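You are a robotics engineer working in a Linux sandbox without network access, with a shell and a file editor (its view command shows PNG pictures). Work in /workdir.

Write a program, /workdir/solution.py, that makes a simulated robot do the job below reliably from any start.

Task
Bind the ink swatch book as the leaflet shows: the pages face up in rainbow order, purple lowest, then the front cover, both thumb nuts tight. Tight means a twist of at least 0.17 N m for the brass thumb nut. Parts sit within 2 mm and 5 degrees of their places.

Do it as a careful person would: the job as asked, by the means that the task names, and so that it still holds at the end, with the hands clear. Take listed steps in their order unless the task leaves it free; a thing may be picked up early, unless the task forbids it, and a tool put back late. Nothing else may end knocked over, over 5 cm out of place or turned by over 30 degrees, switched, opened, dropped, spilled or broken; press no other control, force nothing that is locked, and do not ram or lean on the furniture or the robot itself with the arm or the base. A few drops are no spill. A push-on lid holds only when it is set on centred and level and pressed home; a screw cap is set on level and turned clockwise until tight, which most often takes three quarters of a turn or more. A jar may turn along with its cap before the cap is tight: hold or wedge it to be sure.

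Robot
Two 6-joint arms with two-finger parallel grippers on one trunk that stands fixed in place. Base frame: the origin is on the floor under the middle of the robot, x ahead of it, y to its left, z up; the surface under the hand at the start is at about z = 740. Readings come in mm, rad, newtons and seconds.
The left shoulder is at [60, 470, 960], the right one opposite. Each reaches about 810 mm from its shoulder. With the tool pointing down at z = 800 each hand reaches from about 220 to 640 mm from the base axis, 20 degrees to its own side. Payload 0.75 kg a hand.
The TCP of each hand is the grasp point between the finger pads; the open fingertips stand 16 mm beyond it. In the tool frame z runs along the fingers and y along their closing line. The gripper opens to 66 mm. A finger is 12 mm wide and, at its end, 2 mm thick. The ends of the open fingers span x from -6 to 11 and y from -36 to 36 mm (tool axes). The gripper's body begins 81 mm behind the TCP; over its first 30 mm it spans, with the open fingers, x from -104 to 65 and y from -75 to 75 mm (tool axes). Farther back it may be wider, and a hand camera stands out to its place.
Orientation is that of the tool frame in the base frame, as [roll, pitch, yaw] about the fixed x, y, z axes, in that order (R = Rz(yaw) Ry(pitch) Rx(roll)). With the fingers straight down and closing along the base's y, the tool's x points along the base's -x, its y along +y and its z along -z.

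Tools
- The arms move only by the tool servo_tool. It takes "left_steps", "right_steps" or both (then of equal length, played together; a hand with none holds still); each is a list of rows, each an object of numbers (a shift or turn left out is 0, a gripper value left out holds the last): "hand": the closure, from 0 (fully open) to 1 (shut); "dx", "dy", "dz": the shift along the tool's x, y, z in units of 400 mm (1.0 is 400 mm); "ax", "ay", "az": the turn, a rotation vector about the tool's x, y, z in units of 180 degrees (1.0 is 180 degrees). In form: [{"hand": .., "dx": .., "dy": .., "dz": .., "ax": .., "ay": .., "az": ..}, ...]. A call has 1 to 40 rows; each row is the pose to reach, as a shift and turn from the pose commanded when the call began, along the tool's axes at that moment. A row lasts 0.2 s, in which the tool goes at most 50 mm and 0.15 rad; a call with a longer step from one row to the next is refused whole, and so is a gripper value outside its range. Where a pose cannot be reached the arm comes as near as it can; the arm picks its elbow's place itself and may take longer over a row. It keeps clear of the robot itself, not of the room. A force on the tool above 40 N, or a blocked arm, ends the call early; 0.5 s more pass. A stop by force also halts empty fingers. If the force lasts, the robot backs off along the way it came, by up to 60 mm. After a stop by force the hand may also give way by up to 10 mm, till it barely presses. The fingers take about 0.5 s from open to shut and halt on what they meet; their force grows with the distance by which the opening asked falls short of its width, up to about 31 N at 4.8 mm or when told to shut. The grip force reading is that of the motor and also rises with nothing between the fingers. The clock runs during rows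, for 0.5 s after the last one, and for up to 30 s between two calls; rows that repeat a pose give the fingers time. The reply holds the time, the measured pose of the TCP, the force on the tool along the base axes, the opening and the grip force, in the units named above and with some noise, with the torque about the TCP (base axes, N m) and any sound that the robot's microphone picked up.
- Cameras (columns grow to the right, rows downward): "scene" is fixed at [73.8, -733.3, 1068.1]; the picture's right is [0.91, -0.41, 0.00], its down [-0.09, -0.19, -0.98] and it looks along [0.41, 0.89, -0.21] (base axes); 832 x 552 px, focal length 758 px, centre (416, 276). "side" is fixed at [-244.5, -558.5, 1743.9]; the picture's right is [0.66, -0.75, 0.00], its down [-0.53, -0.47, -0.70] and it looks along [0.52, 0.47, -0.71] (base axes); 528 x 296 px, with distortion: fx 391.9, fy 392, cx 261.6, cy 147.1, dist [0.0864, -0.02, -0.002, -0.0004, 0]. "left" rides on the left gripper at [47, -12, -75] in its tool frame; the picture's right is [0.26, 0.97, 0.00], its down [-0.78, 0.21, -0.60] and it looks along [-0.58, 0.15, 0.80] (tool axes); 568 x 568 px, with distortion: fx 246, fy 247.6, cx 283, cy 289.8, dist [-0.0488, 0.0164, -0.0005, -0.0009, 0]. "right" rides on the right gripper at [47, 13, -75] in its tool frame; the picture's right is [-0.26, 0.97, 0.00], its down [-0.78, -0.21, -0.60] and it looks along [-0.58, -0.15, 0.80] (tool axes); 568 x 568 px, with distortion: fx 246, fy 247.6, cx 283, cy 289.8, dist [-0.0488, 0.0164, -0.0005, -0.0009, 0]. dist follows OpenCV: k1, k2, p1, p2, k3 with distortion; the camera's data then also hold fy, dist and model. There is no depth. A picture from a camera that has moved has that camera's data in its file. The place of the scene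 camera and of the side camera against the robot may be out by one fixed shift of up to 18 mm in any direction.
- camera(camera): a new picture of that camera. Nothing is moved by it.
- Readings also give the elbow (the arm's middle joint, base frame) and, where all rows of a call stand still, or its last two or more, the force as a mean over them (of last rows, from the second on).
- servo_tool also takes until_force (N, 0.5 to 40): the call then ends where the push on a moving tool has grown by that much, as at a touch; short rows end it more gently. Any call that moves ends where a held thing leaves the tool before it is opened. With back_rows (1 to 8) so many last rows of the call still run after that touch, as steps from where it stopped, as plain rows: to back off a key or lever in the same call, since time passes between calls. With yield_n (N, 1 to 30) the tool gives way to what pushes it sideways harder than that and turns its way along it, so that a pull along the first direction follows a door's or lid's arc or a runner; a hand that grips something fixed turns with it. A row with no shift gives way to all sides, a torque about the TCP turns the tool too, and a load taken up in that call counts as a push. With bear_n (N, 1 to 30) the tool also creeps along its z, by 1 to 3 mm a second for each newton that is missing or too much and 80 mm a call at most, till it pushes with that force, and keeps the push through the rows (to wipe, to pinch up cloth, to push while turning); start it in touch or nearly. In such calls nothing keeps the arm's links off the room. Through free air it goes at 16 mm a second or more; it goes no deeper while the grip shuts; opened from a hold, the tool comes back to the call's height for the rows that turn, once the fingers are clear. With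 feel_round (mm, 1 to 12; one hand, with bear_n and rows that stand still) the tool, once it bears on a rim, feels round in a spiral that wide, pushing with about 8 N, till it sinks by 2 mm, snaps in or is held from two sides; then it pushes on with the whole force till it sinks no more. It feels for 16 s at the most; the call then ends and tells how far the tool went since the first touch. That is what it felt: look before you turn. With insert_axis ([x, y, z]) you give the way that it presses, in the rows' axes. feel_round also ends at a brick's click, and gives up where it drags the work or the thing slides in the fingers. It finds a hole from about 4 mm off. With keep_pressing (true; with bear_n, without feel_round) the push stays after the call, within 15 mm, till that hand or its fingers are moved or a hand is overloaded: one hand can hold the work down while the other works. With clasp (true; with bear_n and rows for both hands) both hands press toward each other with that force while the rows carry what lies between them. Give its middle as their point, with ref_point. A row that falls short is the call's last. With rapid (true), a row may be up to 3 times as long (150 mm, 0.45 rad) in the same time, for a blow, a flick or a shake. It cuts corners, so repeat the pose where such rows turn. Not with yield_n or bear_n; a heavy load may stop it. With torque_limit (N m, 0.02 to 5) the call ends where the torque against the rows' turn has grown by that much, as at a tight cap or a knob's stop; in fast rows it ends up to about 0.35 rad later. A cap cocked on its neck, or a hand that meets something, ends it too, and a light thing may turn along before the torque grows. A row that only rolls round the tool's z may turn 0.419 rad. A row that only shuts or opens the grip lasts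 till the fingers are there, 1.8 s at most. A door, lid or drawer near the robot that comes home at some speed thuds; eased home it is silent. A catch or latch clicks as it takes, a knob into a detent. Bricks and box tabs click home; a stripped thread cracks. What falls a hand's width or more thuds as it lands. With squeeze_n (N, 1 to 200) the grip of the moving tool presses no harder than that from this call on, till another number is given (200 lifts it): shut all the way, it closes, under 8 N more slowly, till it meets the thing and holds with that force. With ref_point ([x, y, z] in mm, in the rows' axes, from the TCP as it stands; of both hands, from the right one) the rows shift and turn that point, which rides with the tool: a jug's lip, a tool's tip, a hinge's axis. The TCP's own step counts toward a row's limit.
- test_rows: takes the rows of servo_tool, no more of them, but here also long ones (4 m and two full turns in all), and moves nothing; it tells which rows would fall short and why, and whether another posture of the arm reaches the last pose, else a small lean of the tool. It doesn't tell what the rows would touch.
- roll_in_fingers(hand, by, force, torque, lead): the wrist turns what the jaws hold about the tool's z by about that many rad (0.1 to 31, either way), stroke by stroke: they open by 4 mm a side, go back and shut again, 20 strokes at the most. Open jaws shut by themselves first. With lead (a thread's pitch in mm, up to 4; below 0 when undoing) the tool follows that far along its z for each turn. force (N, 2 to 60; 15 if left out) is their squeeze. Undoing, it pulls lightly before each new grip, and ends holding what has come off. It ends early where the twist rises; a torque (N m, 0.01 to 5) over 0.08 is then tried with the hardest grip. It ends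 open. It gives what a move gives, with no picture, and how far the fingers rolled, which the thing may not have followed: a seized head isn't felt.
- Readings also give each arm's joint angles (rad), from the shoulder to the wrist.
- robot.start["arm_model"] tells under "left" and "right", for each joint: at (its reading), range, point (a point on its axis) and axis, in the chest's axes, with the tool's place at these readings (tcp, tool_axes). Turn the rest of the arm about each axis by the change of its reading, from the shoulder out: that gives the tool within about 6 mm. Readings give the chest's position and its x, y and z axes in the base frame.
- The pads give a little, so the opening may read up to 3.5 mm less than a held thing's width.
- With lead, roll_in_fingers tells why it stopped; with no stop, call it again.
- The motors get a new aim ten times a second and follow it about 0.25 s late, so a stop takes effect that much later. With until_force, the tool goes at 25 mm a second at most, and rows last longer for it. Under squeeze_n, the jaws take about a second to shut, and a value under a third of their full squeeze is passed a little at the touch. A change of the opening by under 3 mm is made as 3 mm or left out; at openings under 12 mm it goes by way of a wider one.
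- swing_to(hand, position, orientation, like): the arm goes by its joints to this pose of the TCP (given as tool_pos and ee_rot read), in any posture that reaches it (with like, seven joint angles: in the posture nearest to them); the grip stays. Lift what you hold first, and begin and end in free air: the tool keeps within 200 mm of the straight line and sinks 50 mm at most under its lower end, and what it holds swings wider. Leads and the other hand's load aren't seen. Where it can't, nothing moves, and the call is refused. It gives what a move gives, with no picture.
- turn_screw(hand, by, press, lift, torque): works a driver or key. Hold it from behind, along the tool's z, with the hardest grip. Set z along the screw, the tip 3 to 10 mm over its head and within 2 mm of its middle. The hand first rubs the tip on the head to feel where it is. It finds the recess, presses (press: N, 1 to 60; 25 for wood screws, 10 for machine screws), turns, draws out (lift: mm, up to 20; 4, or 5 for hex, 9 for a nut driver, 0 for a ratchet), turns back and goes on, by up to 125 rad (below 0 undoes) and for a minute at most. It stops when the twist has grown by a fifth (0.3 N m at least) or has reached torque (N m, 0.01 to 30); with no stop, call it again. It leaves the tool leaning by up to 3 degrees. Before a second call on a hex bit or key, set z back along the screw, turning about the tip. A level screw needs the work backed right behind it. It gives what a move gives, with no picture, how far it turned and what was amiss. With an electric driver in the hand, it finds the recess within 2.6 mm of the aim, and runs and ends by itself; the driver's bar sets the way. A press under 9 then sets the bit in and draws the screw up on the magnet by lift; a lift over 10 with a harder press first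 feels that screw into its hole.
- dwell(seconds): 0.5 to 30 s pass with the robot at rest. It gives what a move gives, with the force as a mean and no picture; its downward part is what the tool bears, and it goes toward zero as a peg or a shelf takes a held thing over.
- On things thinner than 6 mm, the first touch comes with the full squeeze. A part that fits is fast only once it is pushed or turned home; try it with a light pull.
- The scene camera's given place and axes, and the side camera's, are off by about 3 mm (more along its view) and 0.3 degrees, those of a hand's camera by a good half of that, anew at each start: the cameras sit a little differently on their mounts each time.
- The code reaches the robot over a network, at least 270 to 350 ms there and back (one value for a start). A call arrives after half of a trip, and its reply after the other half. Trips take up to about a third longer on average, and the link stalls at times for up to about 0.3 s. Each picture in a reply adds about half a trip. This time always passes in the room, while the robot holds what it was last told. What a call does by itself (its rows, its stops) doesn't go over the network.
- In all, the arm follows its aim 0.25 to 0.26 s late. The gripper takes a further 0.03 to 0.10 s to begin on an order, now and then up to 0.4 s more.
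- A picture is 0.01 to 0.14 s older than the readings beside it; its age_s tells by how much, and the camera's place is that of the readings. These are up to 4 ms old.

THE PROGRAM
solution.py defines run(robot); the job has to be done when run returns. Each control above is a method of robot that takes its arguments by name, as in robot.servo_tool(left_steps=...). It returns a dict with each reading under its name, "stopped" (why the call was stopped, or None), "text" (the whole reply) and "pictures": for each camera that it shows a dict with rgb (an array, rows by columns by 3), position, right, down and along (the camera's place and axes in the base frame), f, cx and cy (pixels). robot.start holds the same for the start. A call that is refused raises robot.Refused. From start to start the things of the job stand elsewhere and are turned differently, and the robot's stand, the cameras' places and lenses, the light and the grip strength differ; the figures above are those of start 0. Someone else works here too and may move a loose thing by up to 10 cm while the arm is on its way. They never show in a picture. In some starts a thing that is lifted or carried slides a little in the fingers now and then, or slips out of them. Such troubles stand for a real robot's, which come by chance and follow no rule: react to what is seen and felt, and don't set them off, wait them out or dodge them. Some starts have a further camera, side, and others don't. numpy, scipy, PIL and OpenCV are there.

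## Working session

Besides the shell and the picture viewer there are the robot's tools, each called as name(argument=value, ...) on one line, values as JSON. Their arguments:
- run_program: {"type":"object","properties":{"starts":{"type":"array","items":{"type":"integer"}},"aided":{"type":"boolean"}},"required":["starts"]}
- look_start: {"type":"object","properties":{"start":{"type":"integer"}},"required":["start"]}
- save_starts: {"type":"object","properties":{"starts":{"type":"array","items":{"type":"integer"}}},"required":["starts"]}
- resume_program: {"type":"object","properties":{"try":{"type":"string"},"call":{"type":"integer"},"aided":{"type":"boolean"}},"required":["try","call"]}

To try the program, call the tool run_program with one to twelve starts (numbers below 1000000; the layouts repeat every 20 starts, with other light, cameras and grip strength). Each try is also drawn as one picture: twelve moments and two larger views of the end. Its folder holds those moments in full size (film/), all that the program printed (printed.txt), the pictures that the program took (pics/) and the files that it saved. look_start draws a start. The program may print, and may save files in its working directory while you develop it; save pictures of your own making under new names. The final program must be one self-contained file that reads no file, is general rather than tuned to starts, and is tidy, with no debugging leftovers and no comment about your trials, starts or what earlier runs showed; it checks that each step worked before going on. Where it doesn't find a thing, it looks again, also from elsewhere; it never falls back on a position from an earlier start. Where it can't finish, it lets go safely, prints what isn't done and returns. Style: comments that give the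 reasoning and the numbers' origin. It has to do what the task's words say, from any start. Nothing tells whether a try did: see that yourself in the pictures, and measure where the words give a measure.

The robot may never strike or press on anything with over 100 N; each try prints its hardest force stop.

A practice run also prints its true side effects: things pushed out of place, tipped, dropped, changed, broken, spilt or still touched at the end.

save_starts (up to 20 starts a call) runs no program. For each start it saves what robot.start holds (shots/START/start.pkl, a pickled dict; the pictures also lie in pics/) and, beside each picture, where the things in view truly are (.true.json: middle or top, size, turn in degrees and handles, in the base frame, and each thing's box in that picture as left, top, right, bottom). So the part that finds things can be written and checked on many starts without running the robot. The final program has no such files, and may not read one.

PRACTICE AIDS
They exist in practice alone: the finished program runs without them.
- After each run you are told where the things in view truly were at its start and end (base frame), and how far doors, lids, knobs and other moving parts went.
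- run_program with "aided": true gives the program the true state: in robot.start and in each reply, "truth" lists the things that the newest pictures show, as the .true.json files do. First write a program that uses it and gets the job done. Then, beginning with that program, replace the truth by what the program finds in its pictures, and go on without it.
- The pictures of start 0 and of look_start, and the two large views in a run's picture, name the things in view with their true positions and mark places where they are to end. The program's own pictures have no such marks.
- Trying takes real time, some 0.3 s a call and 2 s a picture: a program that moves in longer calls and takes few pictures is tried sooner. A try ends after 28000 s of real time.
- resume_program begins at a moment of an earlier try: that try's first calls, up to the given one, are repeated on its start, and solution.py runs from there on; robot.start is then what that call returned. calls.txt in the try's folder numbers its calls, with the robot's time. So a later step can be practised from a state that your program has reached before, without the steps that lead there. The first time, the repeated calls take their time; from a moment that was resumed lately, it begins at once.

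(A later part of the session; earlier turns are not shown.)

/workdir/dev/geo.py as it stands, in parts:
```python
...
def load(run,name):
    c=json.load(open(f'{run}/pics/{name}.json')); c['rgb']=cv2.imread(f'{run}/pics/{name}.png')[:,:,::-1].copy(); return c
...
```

```bash
cd /workdir && cat dev/b_arm.py
```

```text
# -------------------------------------------------------------------------------------- the arms
JOINTS = [0, 1, 3, 4, 5, 6]         # the third of the seven angles read is a dummy
WRIST = np.array([0., 0., -199.7])  # where the three wrist axes meet in the arm model
REACH = 599.                        # shoulder to wrist; the arm is stretched straight at 606
OPENING = 66.
# The command a joint swallows when it reverses: twice its friction over its stiffness, rounded up.
# The shoulder's is 0.045, some 25 mm at the tool, and is taken up by backing off by BACK_OFF.
PLAY = np.array([.010, 0., .025, .018, .018, .018])
BACK_OFF = 36.


class Trouble(Exception):
    """A step has failed."""


def jacobian(lines, point):
    """How a point moves and turns with turns about lines, each given as direction and place."""
    return np.c_[np.cross(lines[:, 0], point - lines[:, 1]), lines[:, 0]].T


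def lowest_tip(T, opening):
    ends = lattice((-TIP_HALF, TIP_HALF), (-opening / 2 - 2, opening / 2 + 2), [0]) + TIP
    return apply(T, ends)[:, 2].min()


class Arm:
    """Moves one arm by its joints. All poses are true ones unless they are called read."""

    def __init__(self, robot, side):
        self.robot, self.side = robot, side
        model = robot.start['arm_model'][side]
        chest = pose(robot.start['chest position'], axes(*robot.start['chest axes']))
        self.q0, self.range = np.array(model['at'])[JOINTS], np.array(model['range'])[JOINTS]
        self.T0 = chest @ pose(model['tcp'], axes(*model['tool_axes']))
        self.points = apply(chest, np.array(model['point'])[JOINTS])
        self.axes = unit(np.array(model['axis'])[JOINTS] @ chest[:3, :3].T)
        # The model is rounded; the last joint has to be a pure roll about the tool's z.
        self.sense = np.sign(self.axes[5] @ self.T0[:3, 2])
        self.axes[5], self.points[5] = self.sense * self.T0[:3, 2], self.T0[:3, 3]
        # Found by the map: six joint offsets, shift and tilt at the shoulder, turn of the camera.
        self.error = np.zeros(15)
        self.lag = np.zeros(6)  # command less reading, at the end of an approach
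        self.take(robot.start)
        self.aim = self.q.copy()
        # The camera sits a few mm off its given place, so it is placed by its view of the fingers.
        self.first = Picture(robot.start['pictures'][side])
        given = inv(self.read) @ self.first.given
        self.fitted_mount = inv(Fit(self.first, inv(given), finger_edges(), (14, 8, 4, 2, 2),
                                    (2.5, 2.5, 3., .003, .003, .003)).T)
        self.first.mask_fingers(self.fitted_mount, self.width)

    # Kinematics
    def chain(self, q):
        """The model's tool pose and the lines of its joints."""
        T, lines = np.eye(4), []
        for axis, point, angle in zip(self.axes, self.points, q - self.q0):
            lines.append((T[:3, :3] @ axis, apply(T, point)))
            T = T @ turn_about(point, axis * angle)
        return T @ self.T0, np.array(lines)

    def solve(self, T, q):
        """The model's joint angles for a pose, by damped Newton steps from q."""
        scale = np.array([1, 1, 1, 200, 200, 200.])
        for _ in range(80):
            now, lines = self.chain(q)
            miss, J = scale * gap(T, now), scale[:, None] * jacobian(lines, now[:3, 3])
            if norm(miss) < 1e-3:
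                break
            step = np.linalg.solve(J.T @ J + np.eye(6), J.T @ miss)
            q = q + step * min(1, 0.25 / np.abs(step).max())
            q[2] = max(q[2], 0.3)  # the elbow must not pass through straight, at 0.2
        return (q + np.pi) % (2 * np.pi) - np.pi

    def base(self):
        return pose(self.error[6:9]) @ turn_about(self.points[1], self.error[9:12])

    def shoulder(self):
        return self.points[1] + self.error[6:9]

    def mount(self):
        return pose(R=rot(self.error[12:])) @ self.fitted_mount

    def tool(self):
        return self.base() @ self.chain(self.q + self.error[:6])[0]

    def camera(self):
        return self.tool() @ self.mount()

    def joints(self, T):
        """The angles that the joints read when the tool is at T."""
        q = self.solve(inv(self.base()) @ T, self.q + self.error[:6]) - self.error[:6]
        return np.clip(q, *self.range.T)

    def heading(self, point):
        x, y, _ = self.shoulder() - point
        return np.arctan2(y, x)

    def effort(self, T):
        """Rates tool poses: best with the arm bent and the camera on the shoulder's side."""
        back = self.shoulder() - T[..., :3, 3] - T[..., :3, :3] @ WRIST
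        square = (unit(back[..., :2]) * unit(T[..., :2, 0])).sum(-1)
        spare = REACH - norm(back)
        return np.where((spare > 1) & (square > -0.9),  # the roll joint ends at 3.05 rad
                        0.2 * (1 - square) + 0.02 * np.maximum(12 - spare, 0), np.inf)

    def leaned(self, T, pivot, axis=None):
        """T, turned about a pivot just far enough toward the shoulder to come within reach."""
        if axis is None:
            axis = unit(np.cross(apply(T, WRIST) - pivot, self.shoulder() - pivot))
        for _ in range(8):
            out = apply(T, WRIST) - self.shoulder()
            rate = unit(out) @ np.cross(axis, apply(T, WRIST) - pivot)
            T = turn_about(pivot, axis * np.clip(min(REACH - norm(out), 0) / rate, -.15, .15)) @ T
        return T

    # Moving
    def take(self, reply):
        """Keeps a reply's readings; the pose is read more finely than the joint angles."""
        def reading(name):
            return np.array(reply[f'{self.side}_{name}'], float)
        self.read = pose(reading('tool_pos'), Rotation.from_euler('xyz', reading('ee_rot')).as_matrix())
        self.q = self.solve(self.read, reading('joint angles')[JOINTS])
        self.width, self.moment = reading('gripper_width'), reading('moment')

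    def rows_to(self, a, b):
        """Joint angles from a to b in steps that a row may take: 50 mm, 0.15 rad, 0.419 of roll."""
        if np.array_equal(a[:5], b[:5]):
            rows = abs(b - a)[5] / 0.4
        else:
            way = [self.chain(q)[0] for q in np.linspace(a, b, 7)]
            steps = np.array([gap(A, B) for A, B in zip(way, way[1:])])
            rows = 6 * max(norm(steps[:, :3]).max() / 42, norm(steps[:, 3:]).max() / 0.13)
        return list(np.linspace(a, b, int(rows) + 2)[1:])

    def play(self, path, opening=None, **options):
        """Commands a path of joint angles; returns why it was stopped, or None."""
        path = [q for a, b in zip([self.aim, *path], path) for q in self.rows_to(a, b)]
        hand = {} if opening is None else {'hand': 1 - opening / OPENING}
        for first in range(0, len(path), 22):  # less than half a turn in a call
            origin, part = inv(self.chain(self.aim)[0]), path[first:first + 22]
            steps = [origin @ self.chain(q)[0] for q in part]
            rows = [dict(zip(('dx', 'dy', 'dz', 'ax', 'ay', 'az'),
                             np.r_[S[:3, 3] / 400, rotvec(S) / np.pi].round(8).tolist()), **hand)
                    for S in steps]
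            reply = self.robot.servo_tool(**{self.side + '_steps': rows}, **options)
            self.take(reply)
            if reply['stopped']:
                self.aim = self.q.copy()  # after a stop the command is the measured pose
                return reply['stopped']
            self.aim = part[-1]
        return None

    def move(self, path):
        """A path through free air: any stop means a touch, or a part lost from the fingers."""
        stopped = self.play(path)
        if stopped:
            raise Trouble(f'the {self.side} arm stopped: {stopped}')

    def approach(self, T, tolerance=np.inf, points=(TIP,), onward=np.zeros(6)):
        """Comes down on T until these points of the tool miss their places by under tolerance.

        Friction holds each joint off its command, but by the same angle whenever it arrives from
        the same side. So the run is repeated with that lag added. Each joint arrives the way it
        is to go on: as given by onward, or else straight down. It then follows without delay.
        """
        q = self.joints(T)
        tool, lines = self.chain(q)
        back = np.linalg.solve(jacobian(lines, tool[:3, 3]), np.r_[BACK_OFF * UP, 0, 0, 0])
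        kick = PLAY * np.where(np.abs(onward) > 0.03, -np.sign(onward), np.sign(back + 0.003))
        for gain in (1., .7, .6, .5, .5):  # later runs differ mostly by chance
            self.move([q + self.lag + back * b + kick * k for b, k in (
                (1, 0), (1, 0), (1, 1), (1, 1), (.75, .45), (.55, .15), (.4, 0), (.25, 0), (.13, 0),
                (.05, 0), (0, 0), (0, 0))])
            self.lag += gain * np.clip(q - self.q, -0.04, 0.04)
            miss = apply(self.tool(), points) - apply(T, points)
            if norm(miss * (1, 1, 0.4)).max() < tolerance:
                break

    def lower(self, depth, **options):
        """Goes on straight down after an approach."""
        step = self.joints(raised(self.tool(), -depth)) - self.q
        rows = int(abs(depth) / 3) + 2
        return self.play([self.aim + step * f for f in (*np.linspace(0, 1, rows)[1:], 1)], **options)

    def shut(self, squeeze):
        self.play([self.aim] * 2, 0., squeeze_n=squeeze)

    def open(self, opening=OPENING):
        self.play([self.aim], opening)

    def picture(self):
        self.take(self.robot.dwell(seconds=0.5))  # pictures are older than readings: come to rest
        pic = Picture(self.robot.camera(camera=self.side)['pictures'][self.side])
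        pic.mask_fingers(self.mount(), self.width)
        return pic


# --------------------------------------------------------------------------------------- the map
class Map:
    """Where the parts lie, solved together with the errors of both arms.

    A part at rest is a level mark: x, y, z and yaw. Seen from several postures, the marks tell
    each arm's joint offsets, and with them the tool's place to a few tenths of a millimetre.
    """
    SPREAD = np.r_[[.05] * 6, [3.] * 3, [.005] * 3, [.003] * 3]  # of Arm.error, from the data sheet
    NOISE = np.diag(np.r_[[.3] * 3, [.003] * 3] ** 2)            # beyond a fit's own, at 120 mm

    def __init__(self, arms):
        self.arms = arms
        self.marks, self.sightings = [], []
        self.index, self.latest = {}, {}  # by name: the mark in force, and the pose last seen
        self.prior = []
        for arm in arms:  # however the joints are off, the TCP is within about 8 mm of its reading
            J = jacobian(arm.chain(arm.q)[1], arm.read[:3, 3])[:3]
            self.prior.append(np.diag(self.SPREAD ** -2) + np.pad(J.T @ J / 8 ** 2, (0, 9)))

    def mark(self, i):
        return flat(self.marks[i][:3], self.marks[i][3])

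    def place(self, name):
        return self.latest[name] if tilt_of(self.latest[name]) > 4 * DEG else self.mark(self.index[name])

    def forget(self, name):
        self.index.pop(name, None)

    def add(self, arm, fits):
        """Enters the fits of one picture. A part off its mark by 3 % of its distance has been moved."""
        entries = {}
        self.sightings.append((arm, arm.q, entries))
        fresh = [name for name in fits if name not in self.index]
        for again in (False, True):
            for name in fresh:
                T = arm.camera() @ fits[name].T
                self.index[name] = len(self.marks)
                self.marks.append(np.r_[T[:3, 3], yaw_of(T)])
            entries.update({name: (self.index[name], fit) for name, fit in fits.items()})
            for _ in range(8):
                if not fits or (again and not fresh) or self.improve() < 0.1:
                    break
            self.latest.update({name: arm.camera() @ fit.T for name, fit in fits.items()})
            misses = {name: gap(self.latest[name], self.mark(self.index[name])) for name in fits}
            fresh = [name for name, miss in misses.items()
                     if norm(miss * (1, 1, 1, 0, 0, 50)) > 0.03 * norm(fits[name].T[:3, 3])]

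    def improve(self):
        """One robust Gauss-Newton step for all unknowns; returns how far it moved the marks."""
        size = 30 + 4 * len(self.marks)
        H, g = np.eye(size) * 1e-9, np.zeros(size)
        for k, arm in enumerate(self.arms):
            own = slice(15 * k, 15 * k + 15)
            H[own, own] += self.prior[k]
            g[own] -= self.prior[k] @ arm.error
        for arm, q, entries in self.sightings:
            tool, lines = arm.chain(q + arm.error[:6])
            lines = np.r_[lines, [(axis, arm.points[1]) for axis in np.eye(3)],
                          [(axis, tool[:3, 3]) for axis in tool[:3, :3].T]]
            camera = arm.base() @ tool @ arm.mount()
            for i, fit in entries.values():
                seen = camera @ fit.T
                miss, turn = gap(seen, self.mark(i)), np.kron(np.eye(2), seen[:3, :3])
                W = np.linalg.inv(turn @ fit.cov @ turn.T + self.NOISE * (norm(fit.T[:3, 3]) / 120) ** 4)
                W /= 1 + miss @ W @ miss / 12  # wrong fits and moved parts count for little
                J = jacobian(lines, seen[:3, 3])
                J = np.c_[J[:, :6], np.eye(6)[:, :3], J[:, 6:], -np.eye(6)[:, [0, 1, 2, 5]]]
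                at = np.r_[15 * self.arms.index(arm) + np.arange(15), 30 + 4 * i + np.arange(4)]
                H[np.ix_(at, at)] += J.T @ W @ J
                g[at] -= J.T @ W @ miss
        step = np.linalg.solve(H, g)
        for arm, change in zip(self.arms, step[:30].reshape(2, 15)):
            arm.error += change
        self.marks = list(self.marks + step[30:].reshape(-1, 4))
        return np.abs(step[30:]).max()
```

```bash
cd /workdir && cat dev/c_job.py && cat dev/z_debug.py
```

```text
# ------------------------------------------------------------------------------------- the grips
DOWN = pose(R=np.diag([1., -1., -1.]))
NUT_WAIST = -UP * NUT_GRIP_H / 2  # the middle of the knurl


def page_grip(side, along, lean, slant):
    """The tool's pose in a page's frame, pinching its long edges; the rest is narrower than the page.

    The grip's place along the page, its lean about the closing line and a slight slant across the
    page all bring the wrist nearer to the shoulder. The finger ends reach 2.5 mm under the page.
    """
    R = rot((0, slant, 0)) @ rot(UP * side * np.pi / 2) @ DOWN[:3, :3] @ rot((0, -lean, 0))
    depth = THICK + 2.5 + 9 * abs(slant) - TIP_HALF * np.sin(abs(lean))
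    return pose((0, along, -depth), R) @ pose(-TIP)


# A lean to the camera's side may be 33 degrees before the gripper's body comes near the parts.
CHOICES = lattice((1, -1), range(-48, 49, 4), np.arange(-15, 34, 3) * DEG, np.array([0, -5, 5]) * DEG)
GRIPS = np.array([page_grip(*choice) for choice in CHOICES])
AWKWARD = ((CHOICES[:, 1:] / (45, 28 * DEG, 5 * DEG)) ** 2).sum(1)


def nut_grip(arm, top, turn=0., lean=0.):
    """The tool's pose round a nut, on its axis and leaning by at least lean, or as reach needs."""
    waist = top + NUT_WAIST
    T = flat(waist, arm.heading(waist) - turn) @ DOWN @ pose(R=rot((0, -lean, 0)))
    T = T @ pose((-0.5, 0, NUT_GRIP_H / 2 - TIP[2]))
    return arm.leaned(T, waist, T[:3, 1])


def lean_of(T):
    return np.pi - tilt_of(T)


# --------------------------------------------------------------------------------------- the job
CLEAR = 100.  # TCP over the board while travelling: posts 49, fingers and nut 22, the arm's sag 16
SQUEEZE = 12.  # holds a page firmly; a harder pinch levers it out of level
TWIST = 0.28   # well over the 0.17 N m asked, as the reading is uncertain by some hundredths
SEARCH = [(0, 0), (-40, 130), (-40, -130), (-90, 0), (50, 0), (0, 250), (0, -250), (50, 130), (50, -130),
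          (-130, 190), (-130, -190), (-160, 60), (-160, -60)]
RETRIES = [(0, 0), (0, 0), (1.3, 0), (-1.3, 0), (0, 1.3), (0, -1.3)]  # aims round the posts


class Job:
    def __init__(self, robot):
        self.arms = [Arm(robot, side) for side in ('left', 'right')]
        self.map = Map(self.arms)
        self.rests = {}        # by name, the mark where each page was found: its rest
        self.stack = []        # names of the pages on the posts
        self.nuts = []         # where loose nuts were seen
        self.out = set(self.arms)  # arms that are not parked
        self.briefed = set()   # arms that have seen the book from close by
        self.load = None       # (arm, name, its pose in the tool, where it came from)
        for arm in self.arms:
            self.enter(arm, arm.first)

    # What is known
    def board(self):
        tops = [self.map.marks[i][2] for i in self.rests.values()]
        return np.median(tops) - PAGE_TOP if tops else BOARD_Z

    def middle(self):
        if 'book' in self.map.index:
            return self.book()[:3, 3]
        places = ([self.map.marks[i][:3] for i in self.rests.values()]
                  or [arm.first.given[:3, 3] for arm in self.arms])
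        return np.r_[(np.min(places, 0) + np.max(places, 0))[:2] / 2, self.board() + BOOK_TOP]

    def book(self, height=0.):
        x, y, _, yaw = self.map.marks[self.map.index['book']]
        return flat((x, y, self.board() + BOOK_TOP + height), yaw)

    def pages(self):
        return {name: self.map.place(name) for name in ORDER if name in self.map.index}

    def nearest_arm(self, point):
        return min(self.arms, key=lambda arm: norm(arm.shoulder() - point))

    # Looking
    def enter(self, arm, pic, expected=None, book=False):
        """Puts the parts at rest in a picture on the map, and returns their names."""
        camera = arm.camera()
        fits = find_pages(pic, camera, self.board())
        fits.pop(self.load and self.load[1], None)
        if expected and expected[0] not in fits:
            fits[expected[0]] = track_page(pic, inv(camera) @ expected[1], expected[0])
        if book and 'book' in self.map.index:
            fits['book'] = track_book(pic, inv(camera) @ self.book())
        if book and not fits.get('book'):
            fits['book'] = find_book(pic, camera, self.board(), self.middle()[:2])
        fits = {name: fit for name, fit in fits.items() if fit}
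        self.map.add(arm, fits)
        for name in fits.keys() - {'book'}:
            rest = self.rests.setdefault(name, self.map.index[name])
            if norm((self.map.mark(rest) - self.map.place(name))[:3, 3]) < 40:  # a better look at it
                self.rests[name] = self.map.index[name]
        return set(fits)

    def view(self, arm, point, distance=120., turn=0.):
        T = flat(point, arm.heading(point) - turn) @ DOWN @ pose((0, 0, -distance))
        self.travel(arm, arm.leaned(T, point))
        return arm.picture()

    def search(self, what, spots, found):
        """Looks at the given spots and then all over the board, until found(arm, picture)."""
        for turn in (0., 0.9):
            for k in range(-len(spots), len(SEARCH)):
                spot = spots[k] if k < 0 else self.middle() + (*SEARCH[k], 0)
                arm = self.nearest_arm(spot)
                if found(arm, self.view(arm, spot, turn=turn * arm.sense)):
                    return
        raise Trouble(f'{what} is nowhere to be seen')

    def study_book(self, arm):
        """Two close looks from different sides: at the bare posts, or at the page on top."""
        top = self.stack and (self.stack[-1], self.book(THICK * len(self.stack)))
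        good = 0
        for turn in (0., 0.8, -0.8, 0.4):
            pic = self.view(arm, self.book()[:3, 3], 85., turn * arm.sense)
            good += (top[0] if top else 'book') in self.enter(arm, pic, top, book=not top)
            if good == 2:
                self.briefed.add(arm)
                return
        raise Trouble('the book cannot be made out')

    # Moving
    def travel(self, arm, T):
        """Goes to a pose by way of the clear height, once the other arm is out of the way."""
        for other in self.out - {arm}:
            self.park(other)
        self.out.add(arm)
        self.hop(arm, T)

    def hop(self, arm, T):
        def above(T):
            T = raised(T, max(self.board() + CLEAR - T[2, 3], 0))
            return arm.joints(arm.leaned(T, T[:3, 3]))
        arm.move([above(arm.tool()), above(T)] + [arm.joints(T)] * 2)

    def park(self, arm):
        """In front of its own shoulder, well over anything on the table."""
        spot = arm.shoulder() * (1, 0.85, 1) + (280, 0, 0)
        high = raised(arm.tool(), max(self.board() + 170 - arm.tool()[2, 3], 0))
        arm.move([arm.joints(arm.leaned(high, high[:3, 3])),
                  arm.joints(flat(spot, arm.heading(spot)) @ DOWN)])
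        self.out.discard(arm)

    def come_down(self, arm, T, tolerance):
        """Approaches a pose next to the work, then sinks the last 4 mm in a straight line."""
        arm.approach(raised(T, 4), tolerance)
        arm.lower(arm.tool()[2, 3] - T[2, 3], until_force=8)

    # Handling any part
    def grasp(self, arm, name, part, T, width):
        """Shuts the fingers at T on a part lying at the pose part, and lifts it."""
        self.come_down(arm, T, 1.)
        arm.shut(SQUEEZE)
        self.map.forget(name)
        if abs(arm.width - width) > 3.5:
            arm.open()
            raise Trouble(f'the grip on the {name} part reads {arm.width} mm')
        self.load = (arm, name, inv(T) @ part, part)
        self.hop(arm, raised(T, 60))
        self.check_load()

    def check_load(self):
        """Measures how the part sits in the fingers now; returns its pose in the base frame."""
        arm, name, held, source = self.load
        pic = arm.picture()
        if arm.width < 15:
            raise Trouble(f'the {name} part has slipped out')
        guess = inv(arm.mount()) @ held
        fit = track_nut(pic, guess, 4., 3.) if name == 'nut' else track_held_page(pic, guess, name)
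        if not fit:
            raise Trouble(f'the {name} part cannot be made out in the fingers')
        held = arm.mount() @ fit.T
        self.load = (arm, name, held, source)
        self.enter(arm, pic)
        return arm.tool() @ held

    def carrying(self, part):
        """The tool pose that puts the held part at this pose, tipped a little if reach needs it."""
        arm, _, held, _ = self.load
        return arm.leaned(part @ inv(held), part[:3, 3])

    def slide_on(self, height, holes, place):
        """Lowers the held part until the post tips are 4 mm up its holes.

        place() is the pose over the post tips; it is asked anew because each look refines the map.
        A hole catches its post from about 2 mm off. After a miss the aim is shifted by turns.
        """
        arm = self.load[0]
        self.travel(arm, self.carrying(raised(place(), height + 30)))
        for aside in RETRIES:
            aim = pose((*aside, height))
            arm.approach(self.carrying(raised(aim @ place(), 11)))
            self.check_load()
            arm.approach(self.carrying(raised(aim @ place(), 2.5)), 0.55, apply(self.load[2], holes))
            tips = place()[2, 3]
            arm.lower(apply(arm.tool() @ self.load[2], holes)[:, 2].max() - tips + 7)
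            if apply(self.check_load(), holes)[:, 2].max() < tips - 3.5:
                return
        raise Trouble(f'the {self.load[1]} part does not go on')

    def put_down(self, part):
        """Lays the held part at a pose, or lets it go where it would not get there level."""
        arm = self.load[0]
        T = self.carrying(raised(part, 1))
        self.travel(arm, raised(T, 40))
        arm.approach(raised(T, 15))
        self.come_down(arm, raised(T, max(self.board() - lowest_tip(T, arm.width), 0)), 1.)
        self.release()

    def release(self, opening=OPENING):
        arm, self.load = self.load[0], None
        arm.open(opening)

    def recover(self):
        """After a failed step: a part still in the fingers goes back where it came from."""
        if self.load and self.load[0].width > 15:
            try:
                self.put_down(self.load[3])
            except Trouble as trouble:
                print('Could not lay the part back:', trouble)
        self.load = None
        for arm in self.out:
            arm.open()

    def persist(self, step, *args):
        """Repeats a step, which starts from whatever it sees, until it reports its goal reached."""
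        for _ in range(8):
            try:
                if step(*args):
                    return
            except Trouble as trouble:
                print('Trying again:', trouble)
                self.recover()
        raise Trouble('it failed again and again')

    # The pages
    def best_grip(self, name, source, target):
        """The handiest grip with which one arm reaches a page at both poses: cost, arm, grip."""
        cost = AWKWARD + np.array([arm.effort(source @ GRIPS) + arm.effort(target @ GRIPS)
                                   for arm in self.arms])
        if TAB[name] is not None:
            cost[:, np.abs(CHOICES[:, 1] - TAB[name]) < 20] = np.inf
        a, g = np.unravel_index(cost.argmin(), cost.shape)
        return cost[a, g], self.arms[a], GRIPS[g]

    def plan(self, name, page):
        """Arm, grip and, if no arm reaches both page and posts, a free rest to hand it over on."""
        posts = self.book(POST_H + THICK)
        cost, arm, grip = self.best_grip(name, page, posts)
        ways = [(cost, arm, grip, None)]
        for rest in map(self.map.mark, self.rests.values()):
            if all(norm((rest - other)[:3, 3]) > 60 for other in self.pages().values()):
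                cost, arm, grip = self.best_grip(name, page, rest)
                ways.append((cost + self.best_grip(name, rest, posts)[0] + 3, arm, grip, rest))
        cost, *way = min(ways, key=lambda way: way[0])
        if cost == np.inf:
            raise Trouble(f'the {name} page is out of reach')
        return way

    def bind(self, name):
        """Brings a page one stage nearer to the stack; True once it is seen lying there."""
        seat = (name, self.book(THICK * (len(self.stack) + 1)))
        if name not in self.map.index:
            self.search(f'the {name} page', [], lambda arm, pic: name in self.enter(arm, pic))
        page = self.map.place(name)
        # The holes have 0.8 mm of play; a page that is 2.5 mm off is not on the posts.
        if norm(apply(page, HOLES) - apply(seat[1], HOLES)).max() < 2.5:
            self.stack.append(name)
            return True
        arm, grip, rest = self.plan(name, page)
        if rest is None and arm not in self.briefed:
            self.study_book(arm)
            page = self.map.place(name)
        self.travel(arm, raised(page @ grip, 40))
        arm.approach(raised(page @ grip, 22))
        if name not in self.enter(arm, arm.picture(), (name, page)):
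            self.map.forget(name)
            return False
        page, planned = self.map.place(name), page
        if norm(apply(page, HOLES) - apply(planned, HOLES)).max() > 12:
            return False
        T = arm.leaned(page @ grip, page[:3, 3])
        floor = min(self.board(), page[2, 3] - THICK)
        self.grasp(arm, name, page, raised(T, max(floor - lowest_tip(T, 2 * HALF_X), 0)), 2 * HALF_X)
        if rest is not None:
            self.put_down(rest)
            seat = (name, rest)
        else:
            self.slide_on(THICK, HOLES - UP * THICK, lambda: self.book(POST_H))
            # The finger ends would land on the stack before the page does: it drops the last bit.
            room = min(lowest_tip(arm.tool(), arm.width), (arm.tool() @ self.load[2])[2, 3] - THICK)
            arm.lower(room - (seat[1][2, 3] - THICK) - 1.2, until_force=8)
            self.release()
        self.hop(arm, raised(arm.tool(), 50))
        self.enter(arm, arm.picture(), seat)
        return False

    # The nuts
    def post(self, hole, height=POST_H):
        return apply(self.book(height), hole)

    def nut_on(self, arm, hole):
        """How high a nut on this post stands over its seat, or None. It starts 6.5 mm up."""
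        seat = self.post(hole, THICK * len(ORDER) + NUT_H)
        pic = arm.picture()
        fit = track_nut(pic, inv(arm.camera()) @ pose(seat + 3.5 * UP), 1.5, 4.)
        return fit and (arm.camera() @ fit.T)[2, 3] - seat[2]

    def spot_nuts(self, arm, pic):
        self.enter(arm, pic)
        found = [(arm.camera() @ fit.T)[:3, 3] for fit in find_nuts(pic, arm.camera(), self.board())]
        self.nuts = [nut for nut in found if nut[2] < self.board() + NUT_H + 8]
        return self.nuts

    def fetch_nut(self, arm, hole):
        tip = self.post(hole)
        self.search('a loose nut', self.nuts[:1], self.spot_nuts)
        nut = min(self.nuts, key=lambda nut: norm(nut - tip))
        lean = lean_of(nut_grip(arm, tip + NUT_H * UP))
        self.travel(arm, raised(nut_grip(arm, nut, lean=lean), 50))
        arm.approach(raised(nut_grip(arm, nut, lean=lean), 24))
        pic = arm.picture()
        self.enter(arm, pic)
        fit = track_nut(pic, inv(arm.camera()) @ pose(nut))
        self.nuts = [other for other in self.nuts if other is not nut] if fit else [nut]
        if not fit:
            raise Trouble('the nut is no longer where it was')
        nut = (arm.camera() @ fit.T)[:3, 3]
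        self.grasp(arm, 'nut', flat(nut, arm.heading(nut)), nut_grip(arm, nut, lean=lean), 2 * NUT_R)
        self.slide_on(NUT_H, [-UP * NUT_H], lambda: flat(self.post(hole), arm.heading(tip)))
        self.release(40.)

    def stroke(self, arm, top):
        """The joint angles of one clockwise stroke round a post, and its first tool pose.

        With the tool on the post's axis this is a roll of the last joint. Where the tool has to
        lean to get there, it swings round the axis instead, for as far as the lean has to grow by
        3.5 degrees at most, which the pads give way to.
        """
        T = nut_grip(arm, top)
        lean = lean_of(T)
        if lean < 2.5 * DEG:
            q, roll = arm.joints(T), np.eye(6)[5] * arm.sense * 1.45
            return np.array([q - roll, q + roll]), T @ pose(R=rot(UP * -1.45))
        half = np.arccos(lean / (lean + 3.5 * DEG))
        poses = [nut_grip(arm, top, turn) for turn in np.linspace(-half, half, 15)]
        return np.array([arm.joints(T) for T in poses]), poses[0]

    def screw(self, arm, hole):
        """Turns the nut down, 1 mm a turn, in strokes; True once it has taken the full twist."""
        path, first = self.stroke(arm, self.post(hole, THICK * len(ORDER) + NUT_H + 2))
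        onward = path[-1] - path[0]
        run_up = PLAY * np.sign(onward) * (np.abs(onward) > 0.03)
        self.travel(arm, raised(first, 45))
        arm.approach(raised(first, 15), onward=onward)
        for _ in range(int(10 * 2 * np.pi / abs(onward[5]))):  # 7 turns are due; 10 are allowed
            if norm((apply(arm.tool(), TIP) - apply(first, TIP)) * (1, 1, 0.4)) > 1.2:
                arm.approach(first, 0.6, onward=onward)
            arm.shut(SQUEEZE)
            if abs(arm.width - 2 * NUT_R) > 3.5:
                raise Trouble('the nut is not on its post')
            stopped = arm.play(path[1:] + arm.lag, torque_limit=TWIST)
            arm.open(40.)
            if stopped:
                return True
            arm.move([*path[::-1], path[0] - run_up, path[0], path[0]] + arm.lag)
        return False

    def fasten(self, hole):
        """Sets a nut on a post unless one is there, and screws it home; True once it is tight."""
        arm = self.nearest_arm(self.post(hole))
        self.travel(arm, raised(nut_grip(arm, self.post(hole)), 50))
        if self.nut_on(arm, hole) is None:
            self.fetch_nut(arm, hole)
            return False
        tight = self.screw(arm, hole)
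        self.hop(arm, raised(arm.tool(), 45))
        height = self.nut_on(arm, hole)
        return tight and height is not None and height < 1.2


def run(robot):
    job = Job(robot)
    left = [f'the {name} page' for name in ORDER[:-1]] + ['the cover', 'one nut', 'the other nut']
    try:
        job.search('the book', [], lambda arm, pic: 'book' in job.enter(arm, pic, book=True))
        for step, what in [(job.bind, name) for name in ORDER] + [(job.fasten, hole) for hole in HOLES]:
            job.persist(step, what)
            print('Done:', left.pop(0))
    except (Trouble, robot.Refused) as trouble:
        print(f'Giving up on {left[0]}: {trouble}. Not done:', ', '.join(left))
        job.recover()
    for arm in job.arms:
        job.park(arm)


# ---- development logging (not part of the final program)
import pickle, time, traceback
np.set_printoptions(precision=2, suppress=True, linewidth=200)
LOG = []; _f = open('dbg.txt', 'w'); _t = [0.]; _job = []
def dbg(*a): print(f'[{_t[0]:6.1f}]', *a, file=_f, flush=True)
def six(T): return f'{T[:3,3]} yaw {np.degrees(yaw_of(T)):.1f} tilt {np.degrees(rotvec(T @ pose(R=rot(-UP*yaw_of(T)))))[:2]}'
class Spy:
    def __init__(s, robot): s.r = robot; s.start = robot.start; s.Refused = robot.Refused; s.n = 0
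    def __getattr__(s, name):
        def call(**k):
            s.n += 1
            try: r = getattr(s.r, name)(**k)
            except Exception as e: dbg('REFUSED', name, e); raise
            _t[0] = r.get('time_s', _t[0]); LOG.append((s.n, name, k, {a: b for a, b in r.items() if a != 'pictures'}))
            extra = [l for l in r['text'].split('\n') if l and not l.startswith(('left', 'right', 'chest', 'time_s', 'picture'))]
            if name == 'camera': dbg(f'   #{s.n} picture', k['camera'])
            elif r.get('stopped') or extra: dbg(f'   #{s.n}', name, r.get('stopped'), extra)
            return r
        return call
def wrap(cls, name, before=None, after=None):
    f = getattr(cls, name)
    def g(self, *a, **k):
        if before: before(self, *a, **k)
        r = f(self, *a, **k)
        if after: after(self, r, *a, **k)
        return r
    setattr(cls, name, g)
def F(arm): r = LOG[-1][3]; return f"#{LOG[-1][0]} F {r.get(arm.side+'_ft_force')} M {r.get(arm.side+'_moment')} w {arm.width} g {r.get(arm.side+'_grip_force')}"
_n = [0]
wrap(Arm, 'approach', lambda s, *a, **k: _n.__setitem__(0, len(LOG)),
     lambda s, r, T, *a, **k: dbg('  approach', s.side, T[:3,3], 'x', len(LOG)-_n[0], 'miss', gap(s.tool(), T)*[1,1,1,57,57,57], 'lag', s.lag*1e3, F(s)))
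wrap(Arm, 'lower', lambda s, *a, **k: setattr(s, '_T', s.tool()), lambda s, r, d, **k: dbg(f'  lower {d:.1f} went', gap(s.tool(), s._T)*[1,1,1,57,57,57], F(s)))
wrap(Arm, 'shut', lambda s, *a, **k: setattr(s, '_T', s.tool()), lambda s, r, *a: dbg('  shut went', gap(s.tool(), s._T)*[1,1,1,57,57,57], F(s)))
wrap(Arm, 'open', lambda s, *a, **k: setattr(s, '_T', s.tool()), lambda s, r, *a: dbg('  open went', gap(s.tool(), s._T)*[1,1,1,57,57,57], F(s)))
wrap(Arm, 'play', None, lambda s, r, *a, **k: 'torque_limit' in k and dbg('  stroke', r, s.tool()[:3,3], 'q-aim', (s.q-s.aim)*1e3, F(s)))
def _added(s, r, arm, fits):
    dbg('    saw', ' '.join(f"{n}({f.share:.2f},{gap(s.latest[n], s.mark(s.index[n]))[:3].round(1)})" for n, f in fits.items()), '| marks', len(s.marks))
wrap(Map, 'add', None, _added)
wrap(Job, 'check_load', lambda s: setattr(s, '_H', s.load[2]), lambda s, r: dbg('  held', six(r), 'slip', gap(inv(s._H) @ s.load[2], np.eye(4))*[1,1,1,57,57,57]))
wrap(Job, 'bind', lambda s, n: dbg('BIND', n, n in s.map.index and six(s.map.place(n)), 'book', six(s.book())))
wrap(Job, 'fasten', lambda s, h: dbg('FASTEN', h, s.post(h)))
wrap(Job, 'nut_on', None, lambda s, r, *a: dbg('  nut_on', r))
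wrap(Job, 'spot_nuts', None, lambda s, r, *a: dbg('  nuts', r))
wrap(Job, 'recover', lambda s: dbg('RECOVER', traceback.format_exc().strip().split('\n')[-1]))
wrap(Job, 'plan', None, lambda s, r, *a: dbg('  plan', r[0].side, CHOICES[np.abs(GRIPS-r[1]).sum((1,2)).argmin()]*[1,1,57.3,57.3], 'relay', r[2] is not None and r[2][:3,3]))
wrap(Job, '__init__', None, lambda s, r, *a: _job.append(s))
from types import SimpleNamespace as NS
def checkpoint(j):
    ix = j.arms.index
    st = dict(arms=[{k: v for k, v in a.__dict__.items() if k not in ('robot', 'first')} for a in j.arms],
              map={**{k: v for k, v in j.map.__dict__.items() if k != 'arms'},
                   'sightings': [(ix(a), q, {n: (i, NS(T=f.T, cov=f.cov)) for n, (i, f) in e.items()}) for a, q, e in j.map.sightings]},
              job={k: ({ix(a) for a in v} if k in ('out', 'briefed') else v) for k, v in j.__dict__.items() if k not in ('arms', 'map', 'load')})
    n = LOG[-1][0] if LOG else 0
    pickle.dump(st, open(f'state{n}.pkl', 'wb')); dbg('CHECKPOINT', n)
def restore(robot, run, n):
    import glob
    st = pickle.load(open(glob.glob(f'/workdir/runs/{run}_*/state{n}.pkl')[0], 'rb')); j = Job.__new__(Job); j.arms = []; robot.n = n
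    for d in st['arms']:
        a = Arm.__new__(Arm); a.__dict__.update(d, robot=robot); j.arms.append(a)
    j.map = Map.__new__(Map); j.map.__dict__.update(st['map'], arms=j.arms)
    j.map.sightings = [(j.arms[a], q, e) for a, q, e in j.map.sightings]
    j.__dict__.update({k: ({j.arms[a] for a in v} if k in ('out', 'briefed') else v) for k, v in st['job'].items()}, load=None)
    _job.append(j); return j
wrap(Job, 'bind', lambda s, n: n in s.map.index and checkpoint(s))
wrap(Job, 'fasten', lambda s, h: checkpoint(s))
_run = run
def run(robot):
    t0 = time.time()
    try: _run(Spy(robot))
    except Exception: dbg(traceback.format_exc()); raise
    finally:
        j = _job[0]
        for a in j.arms: dbg(a.side, np.degrees(a.error[:6]), a.error[6:9], np.degrees(a.error[9:]))
        dbg('rests', {n: j.map.marks[i][:3].round(1).tolist() for n, i in j.rests.items()})
        dbg('real', time.time()-t0, 'calls', len(LOG))
        pickle.dump(LOG, open('log.pkl', 'wb'))
        for a in j.arms: a.robot = None; a.first = None
```

```bash
cd /workdir && ls runs tmp dev && cat tmp/off.py && cat tmp/pics.py && cat tmp/reach.py | head -60 && cat shots/7/pics/*scene*.true.json | python3 -c "
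import json,sys
d=json.load(sys.stdin)
for t in (d if isinstance(d,list) else d.get('things',d)): print(t)
"
```

```text
dev:
a_vision.py
b_arm.py
c_job.py
core.py
det.py
e1.py
e2.py
e3.py
e4.py
e5.py
geo.py
kin.py
lib0.py
truthfit.py
vis.py
x1.py
x2.py
xp.py
z_debug.py

runs:
002_start0
003_start1
004_start2
005_start1
006_start1
007_start1
008_start1
009_start1
009_start7
010_start1

tmp:
a.png
an3.py
an5.py
an6.py
b.png
c.png
c.py
clean.py
cols.pkl
crop.py
d.py
f_left-1.png
f_left1.png
f_right-1.png
f_right1.png
fing.py
fing2.py
k1.py
loc.pkl
loc2.pkl
m0.png
m10.png
m4.png
mont.py
off.py
pics.py
reach.py
sheet_left.png
sheet_right.png
sheet_scene.png
summ.py
survey1.pkl
t1.py
t_det.py
t_f.py
t_map.py
t_v.py
"""offline helpers: load pictures and state of a run"""
import sys, json, pickle, glob, cv2, numpy as np
sys.path.insert(0, '/workdir/tmp')
exec(open('/workdir/dev/a_vision.py').read() + open('/workdir/dev/b_arm.py').read() + open('/workdir/dev/c_job.py').read())
from pics import files
np.set_printoptions(precision=2, suppress=True, linewidth=200)
def shot(f):
    d = json.load(open(f[:-4] + '.json')); d['rgb'] = cv2.imread(f)[..., ::-1]; return d
def arm_of(run, n, side=0):
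    st = pickle.load(open(f'/workdir/runs/{run}/state{n}.pkl', 'rb')); a = Arm.__new__(Arm); a.__dict__.update(st['arms'][side]); return a, st
def at(run, call, arm):
    L = {n: r for n, _, _, r in pickle.load(open(f'/workdir/runs/{run}/log.pkl', 'rb'))}
    arm.take(L[call - 1]); pic = Picture(shot(files(run)[call])); pic.mask_fingers(arm.mount(), arm.width); return pic
def draw(pic, items, scale=2):
    im = cv2.resize(np.uint8(pic.img[..., ::-1] * (0.6 + 0.4 * pic.free[..., None])), None, fx=scale, fy=scale, interpolation=cv2.INTER_CUBIC)
    for T, E, m in items:
        uv = (pic.project(apply(T, E[:, :3])) + .5) * scale - .5
        for i, p in enumerate(uv): cv2.circle(im, tuple(np.int32(np.round(p))), 1, (0, 255, 0) if m is None or m[i] else (0, 0, 255), -1)
    return im
import sys,glob,re,subprocess
def files(run):
    d=(glob.glob(f'runs/{run}')+glob.glob(f'runs/{run}_*'))[0]
    calls=[int(m.group(1)) for m in re.finditer(r'#(\d+) picture',open(d+'/dbg.txt').read())]
    fs=sorted((f for f in glob.glob(d+'/pics/*.png') if not f.split('/')[-1].startswith('000')),key=lambda f:int(f.split('/')[-1].split('_')[0]))
    return dict(zip(calls,fs[len(fs)-len(calls):]))
if __name__=='__main__':
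    # run cols half calls...
    import cv2,numpy as np
    m=files(sys.argv[1]); cols=int(sys.argv[2]); h=int(sys.argv[3]); ims=[]; S=min(568,1500//cols)
    for c in sys.argv[4:]:
        im=cv2.imread(m[int(c)])
        if im.shape[0]==568: im=im[284-h:284+h,284-h:284+h]
        im=cv2.resize(im,(S,S),interpolation=cv2.INTER_CUBIC); cv2.putText(im,c,(5,20),0,.6,(0,255,255),2); ims.append(im)
    while len(ims)%cols: ims.append(ims[0]*0)
    cv2.imwrite('tmp/a.png',np.vstack([np.hstack(ims[i:i+cols]) for i in range(0,len(ims),cols)]))
import numpy as np,sys
sys.path.insert(0,'dev')
from truthfit import BOOK,LAY
D=596
def shift(h,x,y,z=772):
    sy=470 if h=='L' else -470; dx=x-60
    if dx>D: return 999
    return max(0,abs(y-sy)-np.sqrt(D*D-dx*dx-20**2))
for b in sorted(set(BOOK.values())):
    print(b,[k for k in BOOK if BOOK[k]==b],'book L %.0f R %.0f'%(shift('L',*b),shift('R',*b)),'| posts',[round(min(np.hypot(b[0]+14-60,b[1]+s*40-sy) for sy in(470,-470))) for s in(1,-1)])
    print('    ','  '.join(f"{n} L{shift('L',b[0]+p[0],b[1]+p[1]):.0f}/R{shift('R',b[0]+p[0],b[1]+p[1]):.0f}" for n,p in LAY.items()))
{'name': 'purple swatch page', 'centre': [516.0, -105.0, 761.0], 'size': [126.0, 56.0, 3.0], 'yaw': -90.0, 'tilt': 0, 'foot_top_z': [760.0, 763.0], 'box': [411, 317, 468, 338]}
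{'name': 'blue swatch page', 'centre': [604.0, 275.0, 761.0], 'size': [126.0, 56.0, 3.0], 'yaw': -90.0, 'tilt': 0, 'foot_top_z': [760.0, 763.0], 'box': [224, 365, 306, 397]}
{'name': 'green swatch page', 'centre': [428.0, -105.0, 761.0], 'size': [126.0, 56.0, 3.0], 'yaw': -90.0, 'tilt': 0, 'foot_top_z': [760.0, 763.0], 'box': [456, 323, 509, 345]}
{'name': 'yellow swatch page', 'centre': [428.0, 275.0, 761.0], 'size': [126.0, 56.0, 3.0], 'yaw': -90.0, 'tilt': 0, 'foot_top_z': [760.0, 763.0], 'box': [330, 383, 409, 420]}
{'name': 'orange swatch page', 'centre': [604.0, -105.0, 761.0], 'size': [126.0, 56.0, 3.0], 'yaw': -90.0, 'tilt': 0, 'foot_top_z': [760.0, 763.0], 'box': [368, 312, 423, 331]}
{'name': 'red swatch page', 'centre': [516.0, 275.0, 761.0], 'size': [126.0, 56.0, 3.0], 'yaw': -90.0, 'tilt': 0, 'foot_top_z': [760.0, 763.0], 'box': [274, 373, 356, 409]}
{'name': 'front cover', 'centre': [612.0, 85.0, 761.0], 'size': [126.0, 48.0, 3.0], 'yaw': -90.0, 'tilt': 0, 'foot_top_z': [760.0, 763.0], 'box': [304, 335, 370, 359]}
{'name': 'brass thumb nut', 'centre': [412.0, 139.0, 757.0], 'size': [25.0, 25.0, 14.0], 'yaw': 38.0, 'tilt': 0, 'foot_top_z': [750.0, 764.0], 'box': [422, 370, 439, 383]}
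{'name': 'brass thumb nut', 'centre': [421.0, 57.0, 757.0], 'size': [25.0, 25.0, 14.0], 'yaw': 71.0, 'tilt': 0, 'foot_top_z': [750.0, 764.0], 'box': [442, 355, 457, 367]}
{'name': 'back cover with posts', 'centre': [520.0, 85.0, 780.0], 'size': [126.0, 48.0, 37.0], 'yaw': -90.0, 'tilt': 0, 'foot_top_z': [762.0, 799.0], 'box': [353, 325, 417, 365]}
{'name': 'swatch book board', 'centre': [520.0, 85.0, 753.0], 'size': [540.0, 270.0, 25.0], 'yaw': -90.0, 'tilt': 0, 'foot_top_z': [740.0, 765.0], 'box': [203, 319, 524, 442]}
{'name': 'leaf-stamped t-shirt', 'centre': [548.0, -356.0, 770.0], 'corners': [[446.0, -357.0, 788.0], [545.0, -454.0, 756.0], [663.0, -383.0, 742.0], [581.0, -257.0, 745.0]], 'top_z': 834.0, 'own_corners': [[567.0, -307.0, 742.0], [562.0, -373.0, 741.0], [565.0, -440.0, 741.0], [509.0, -293.0, 741.0]], 'lies_open': 0.21, 'neck': [537.0, -409.0, 767.0], 'box': [429, 264, 526, 320]}
```

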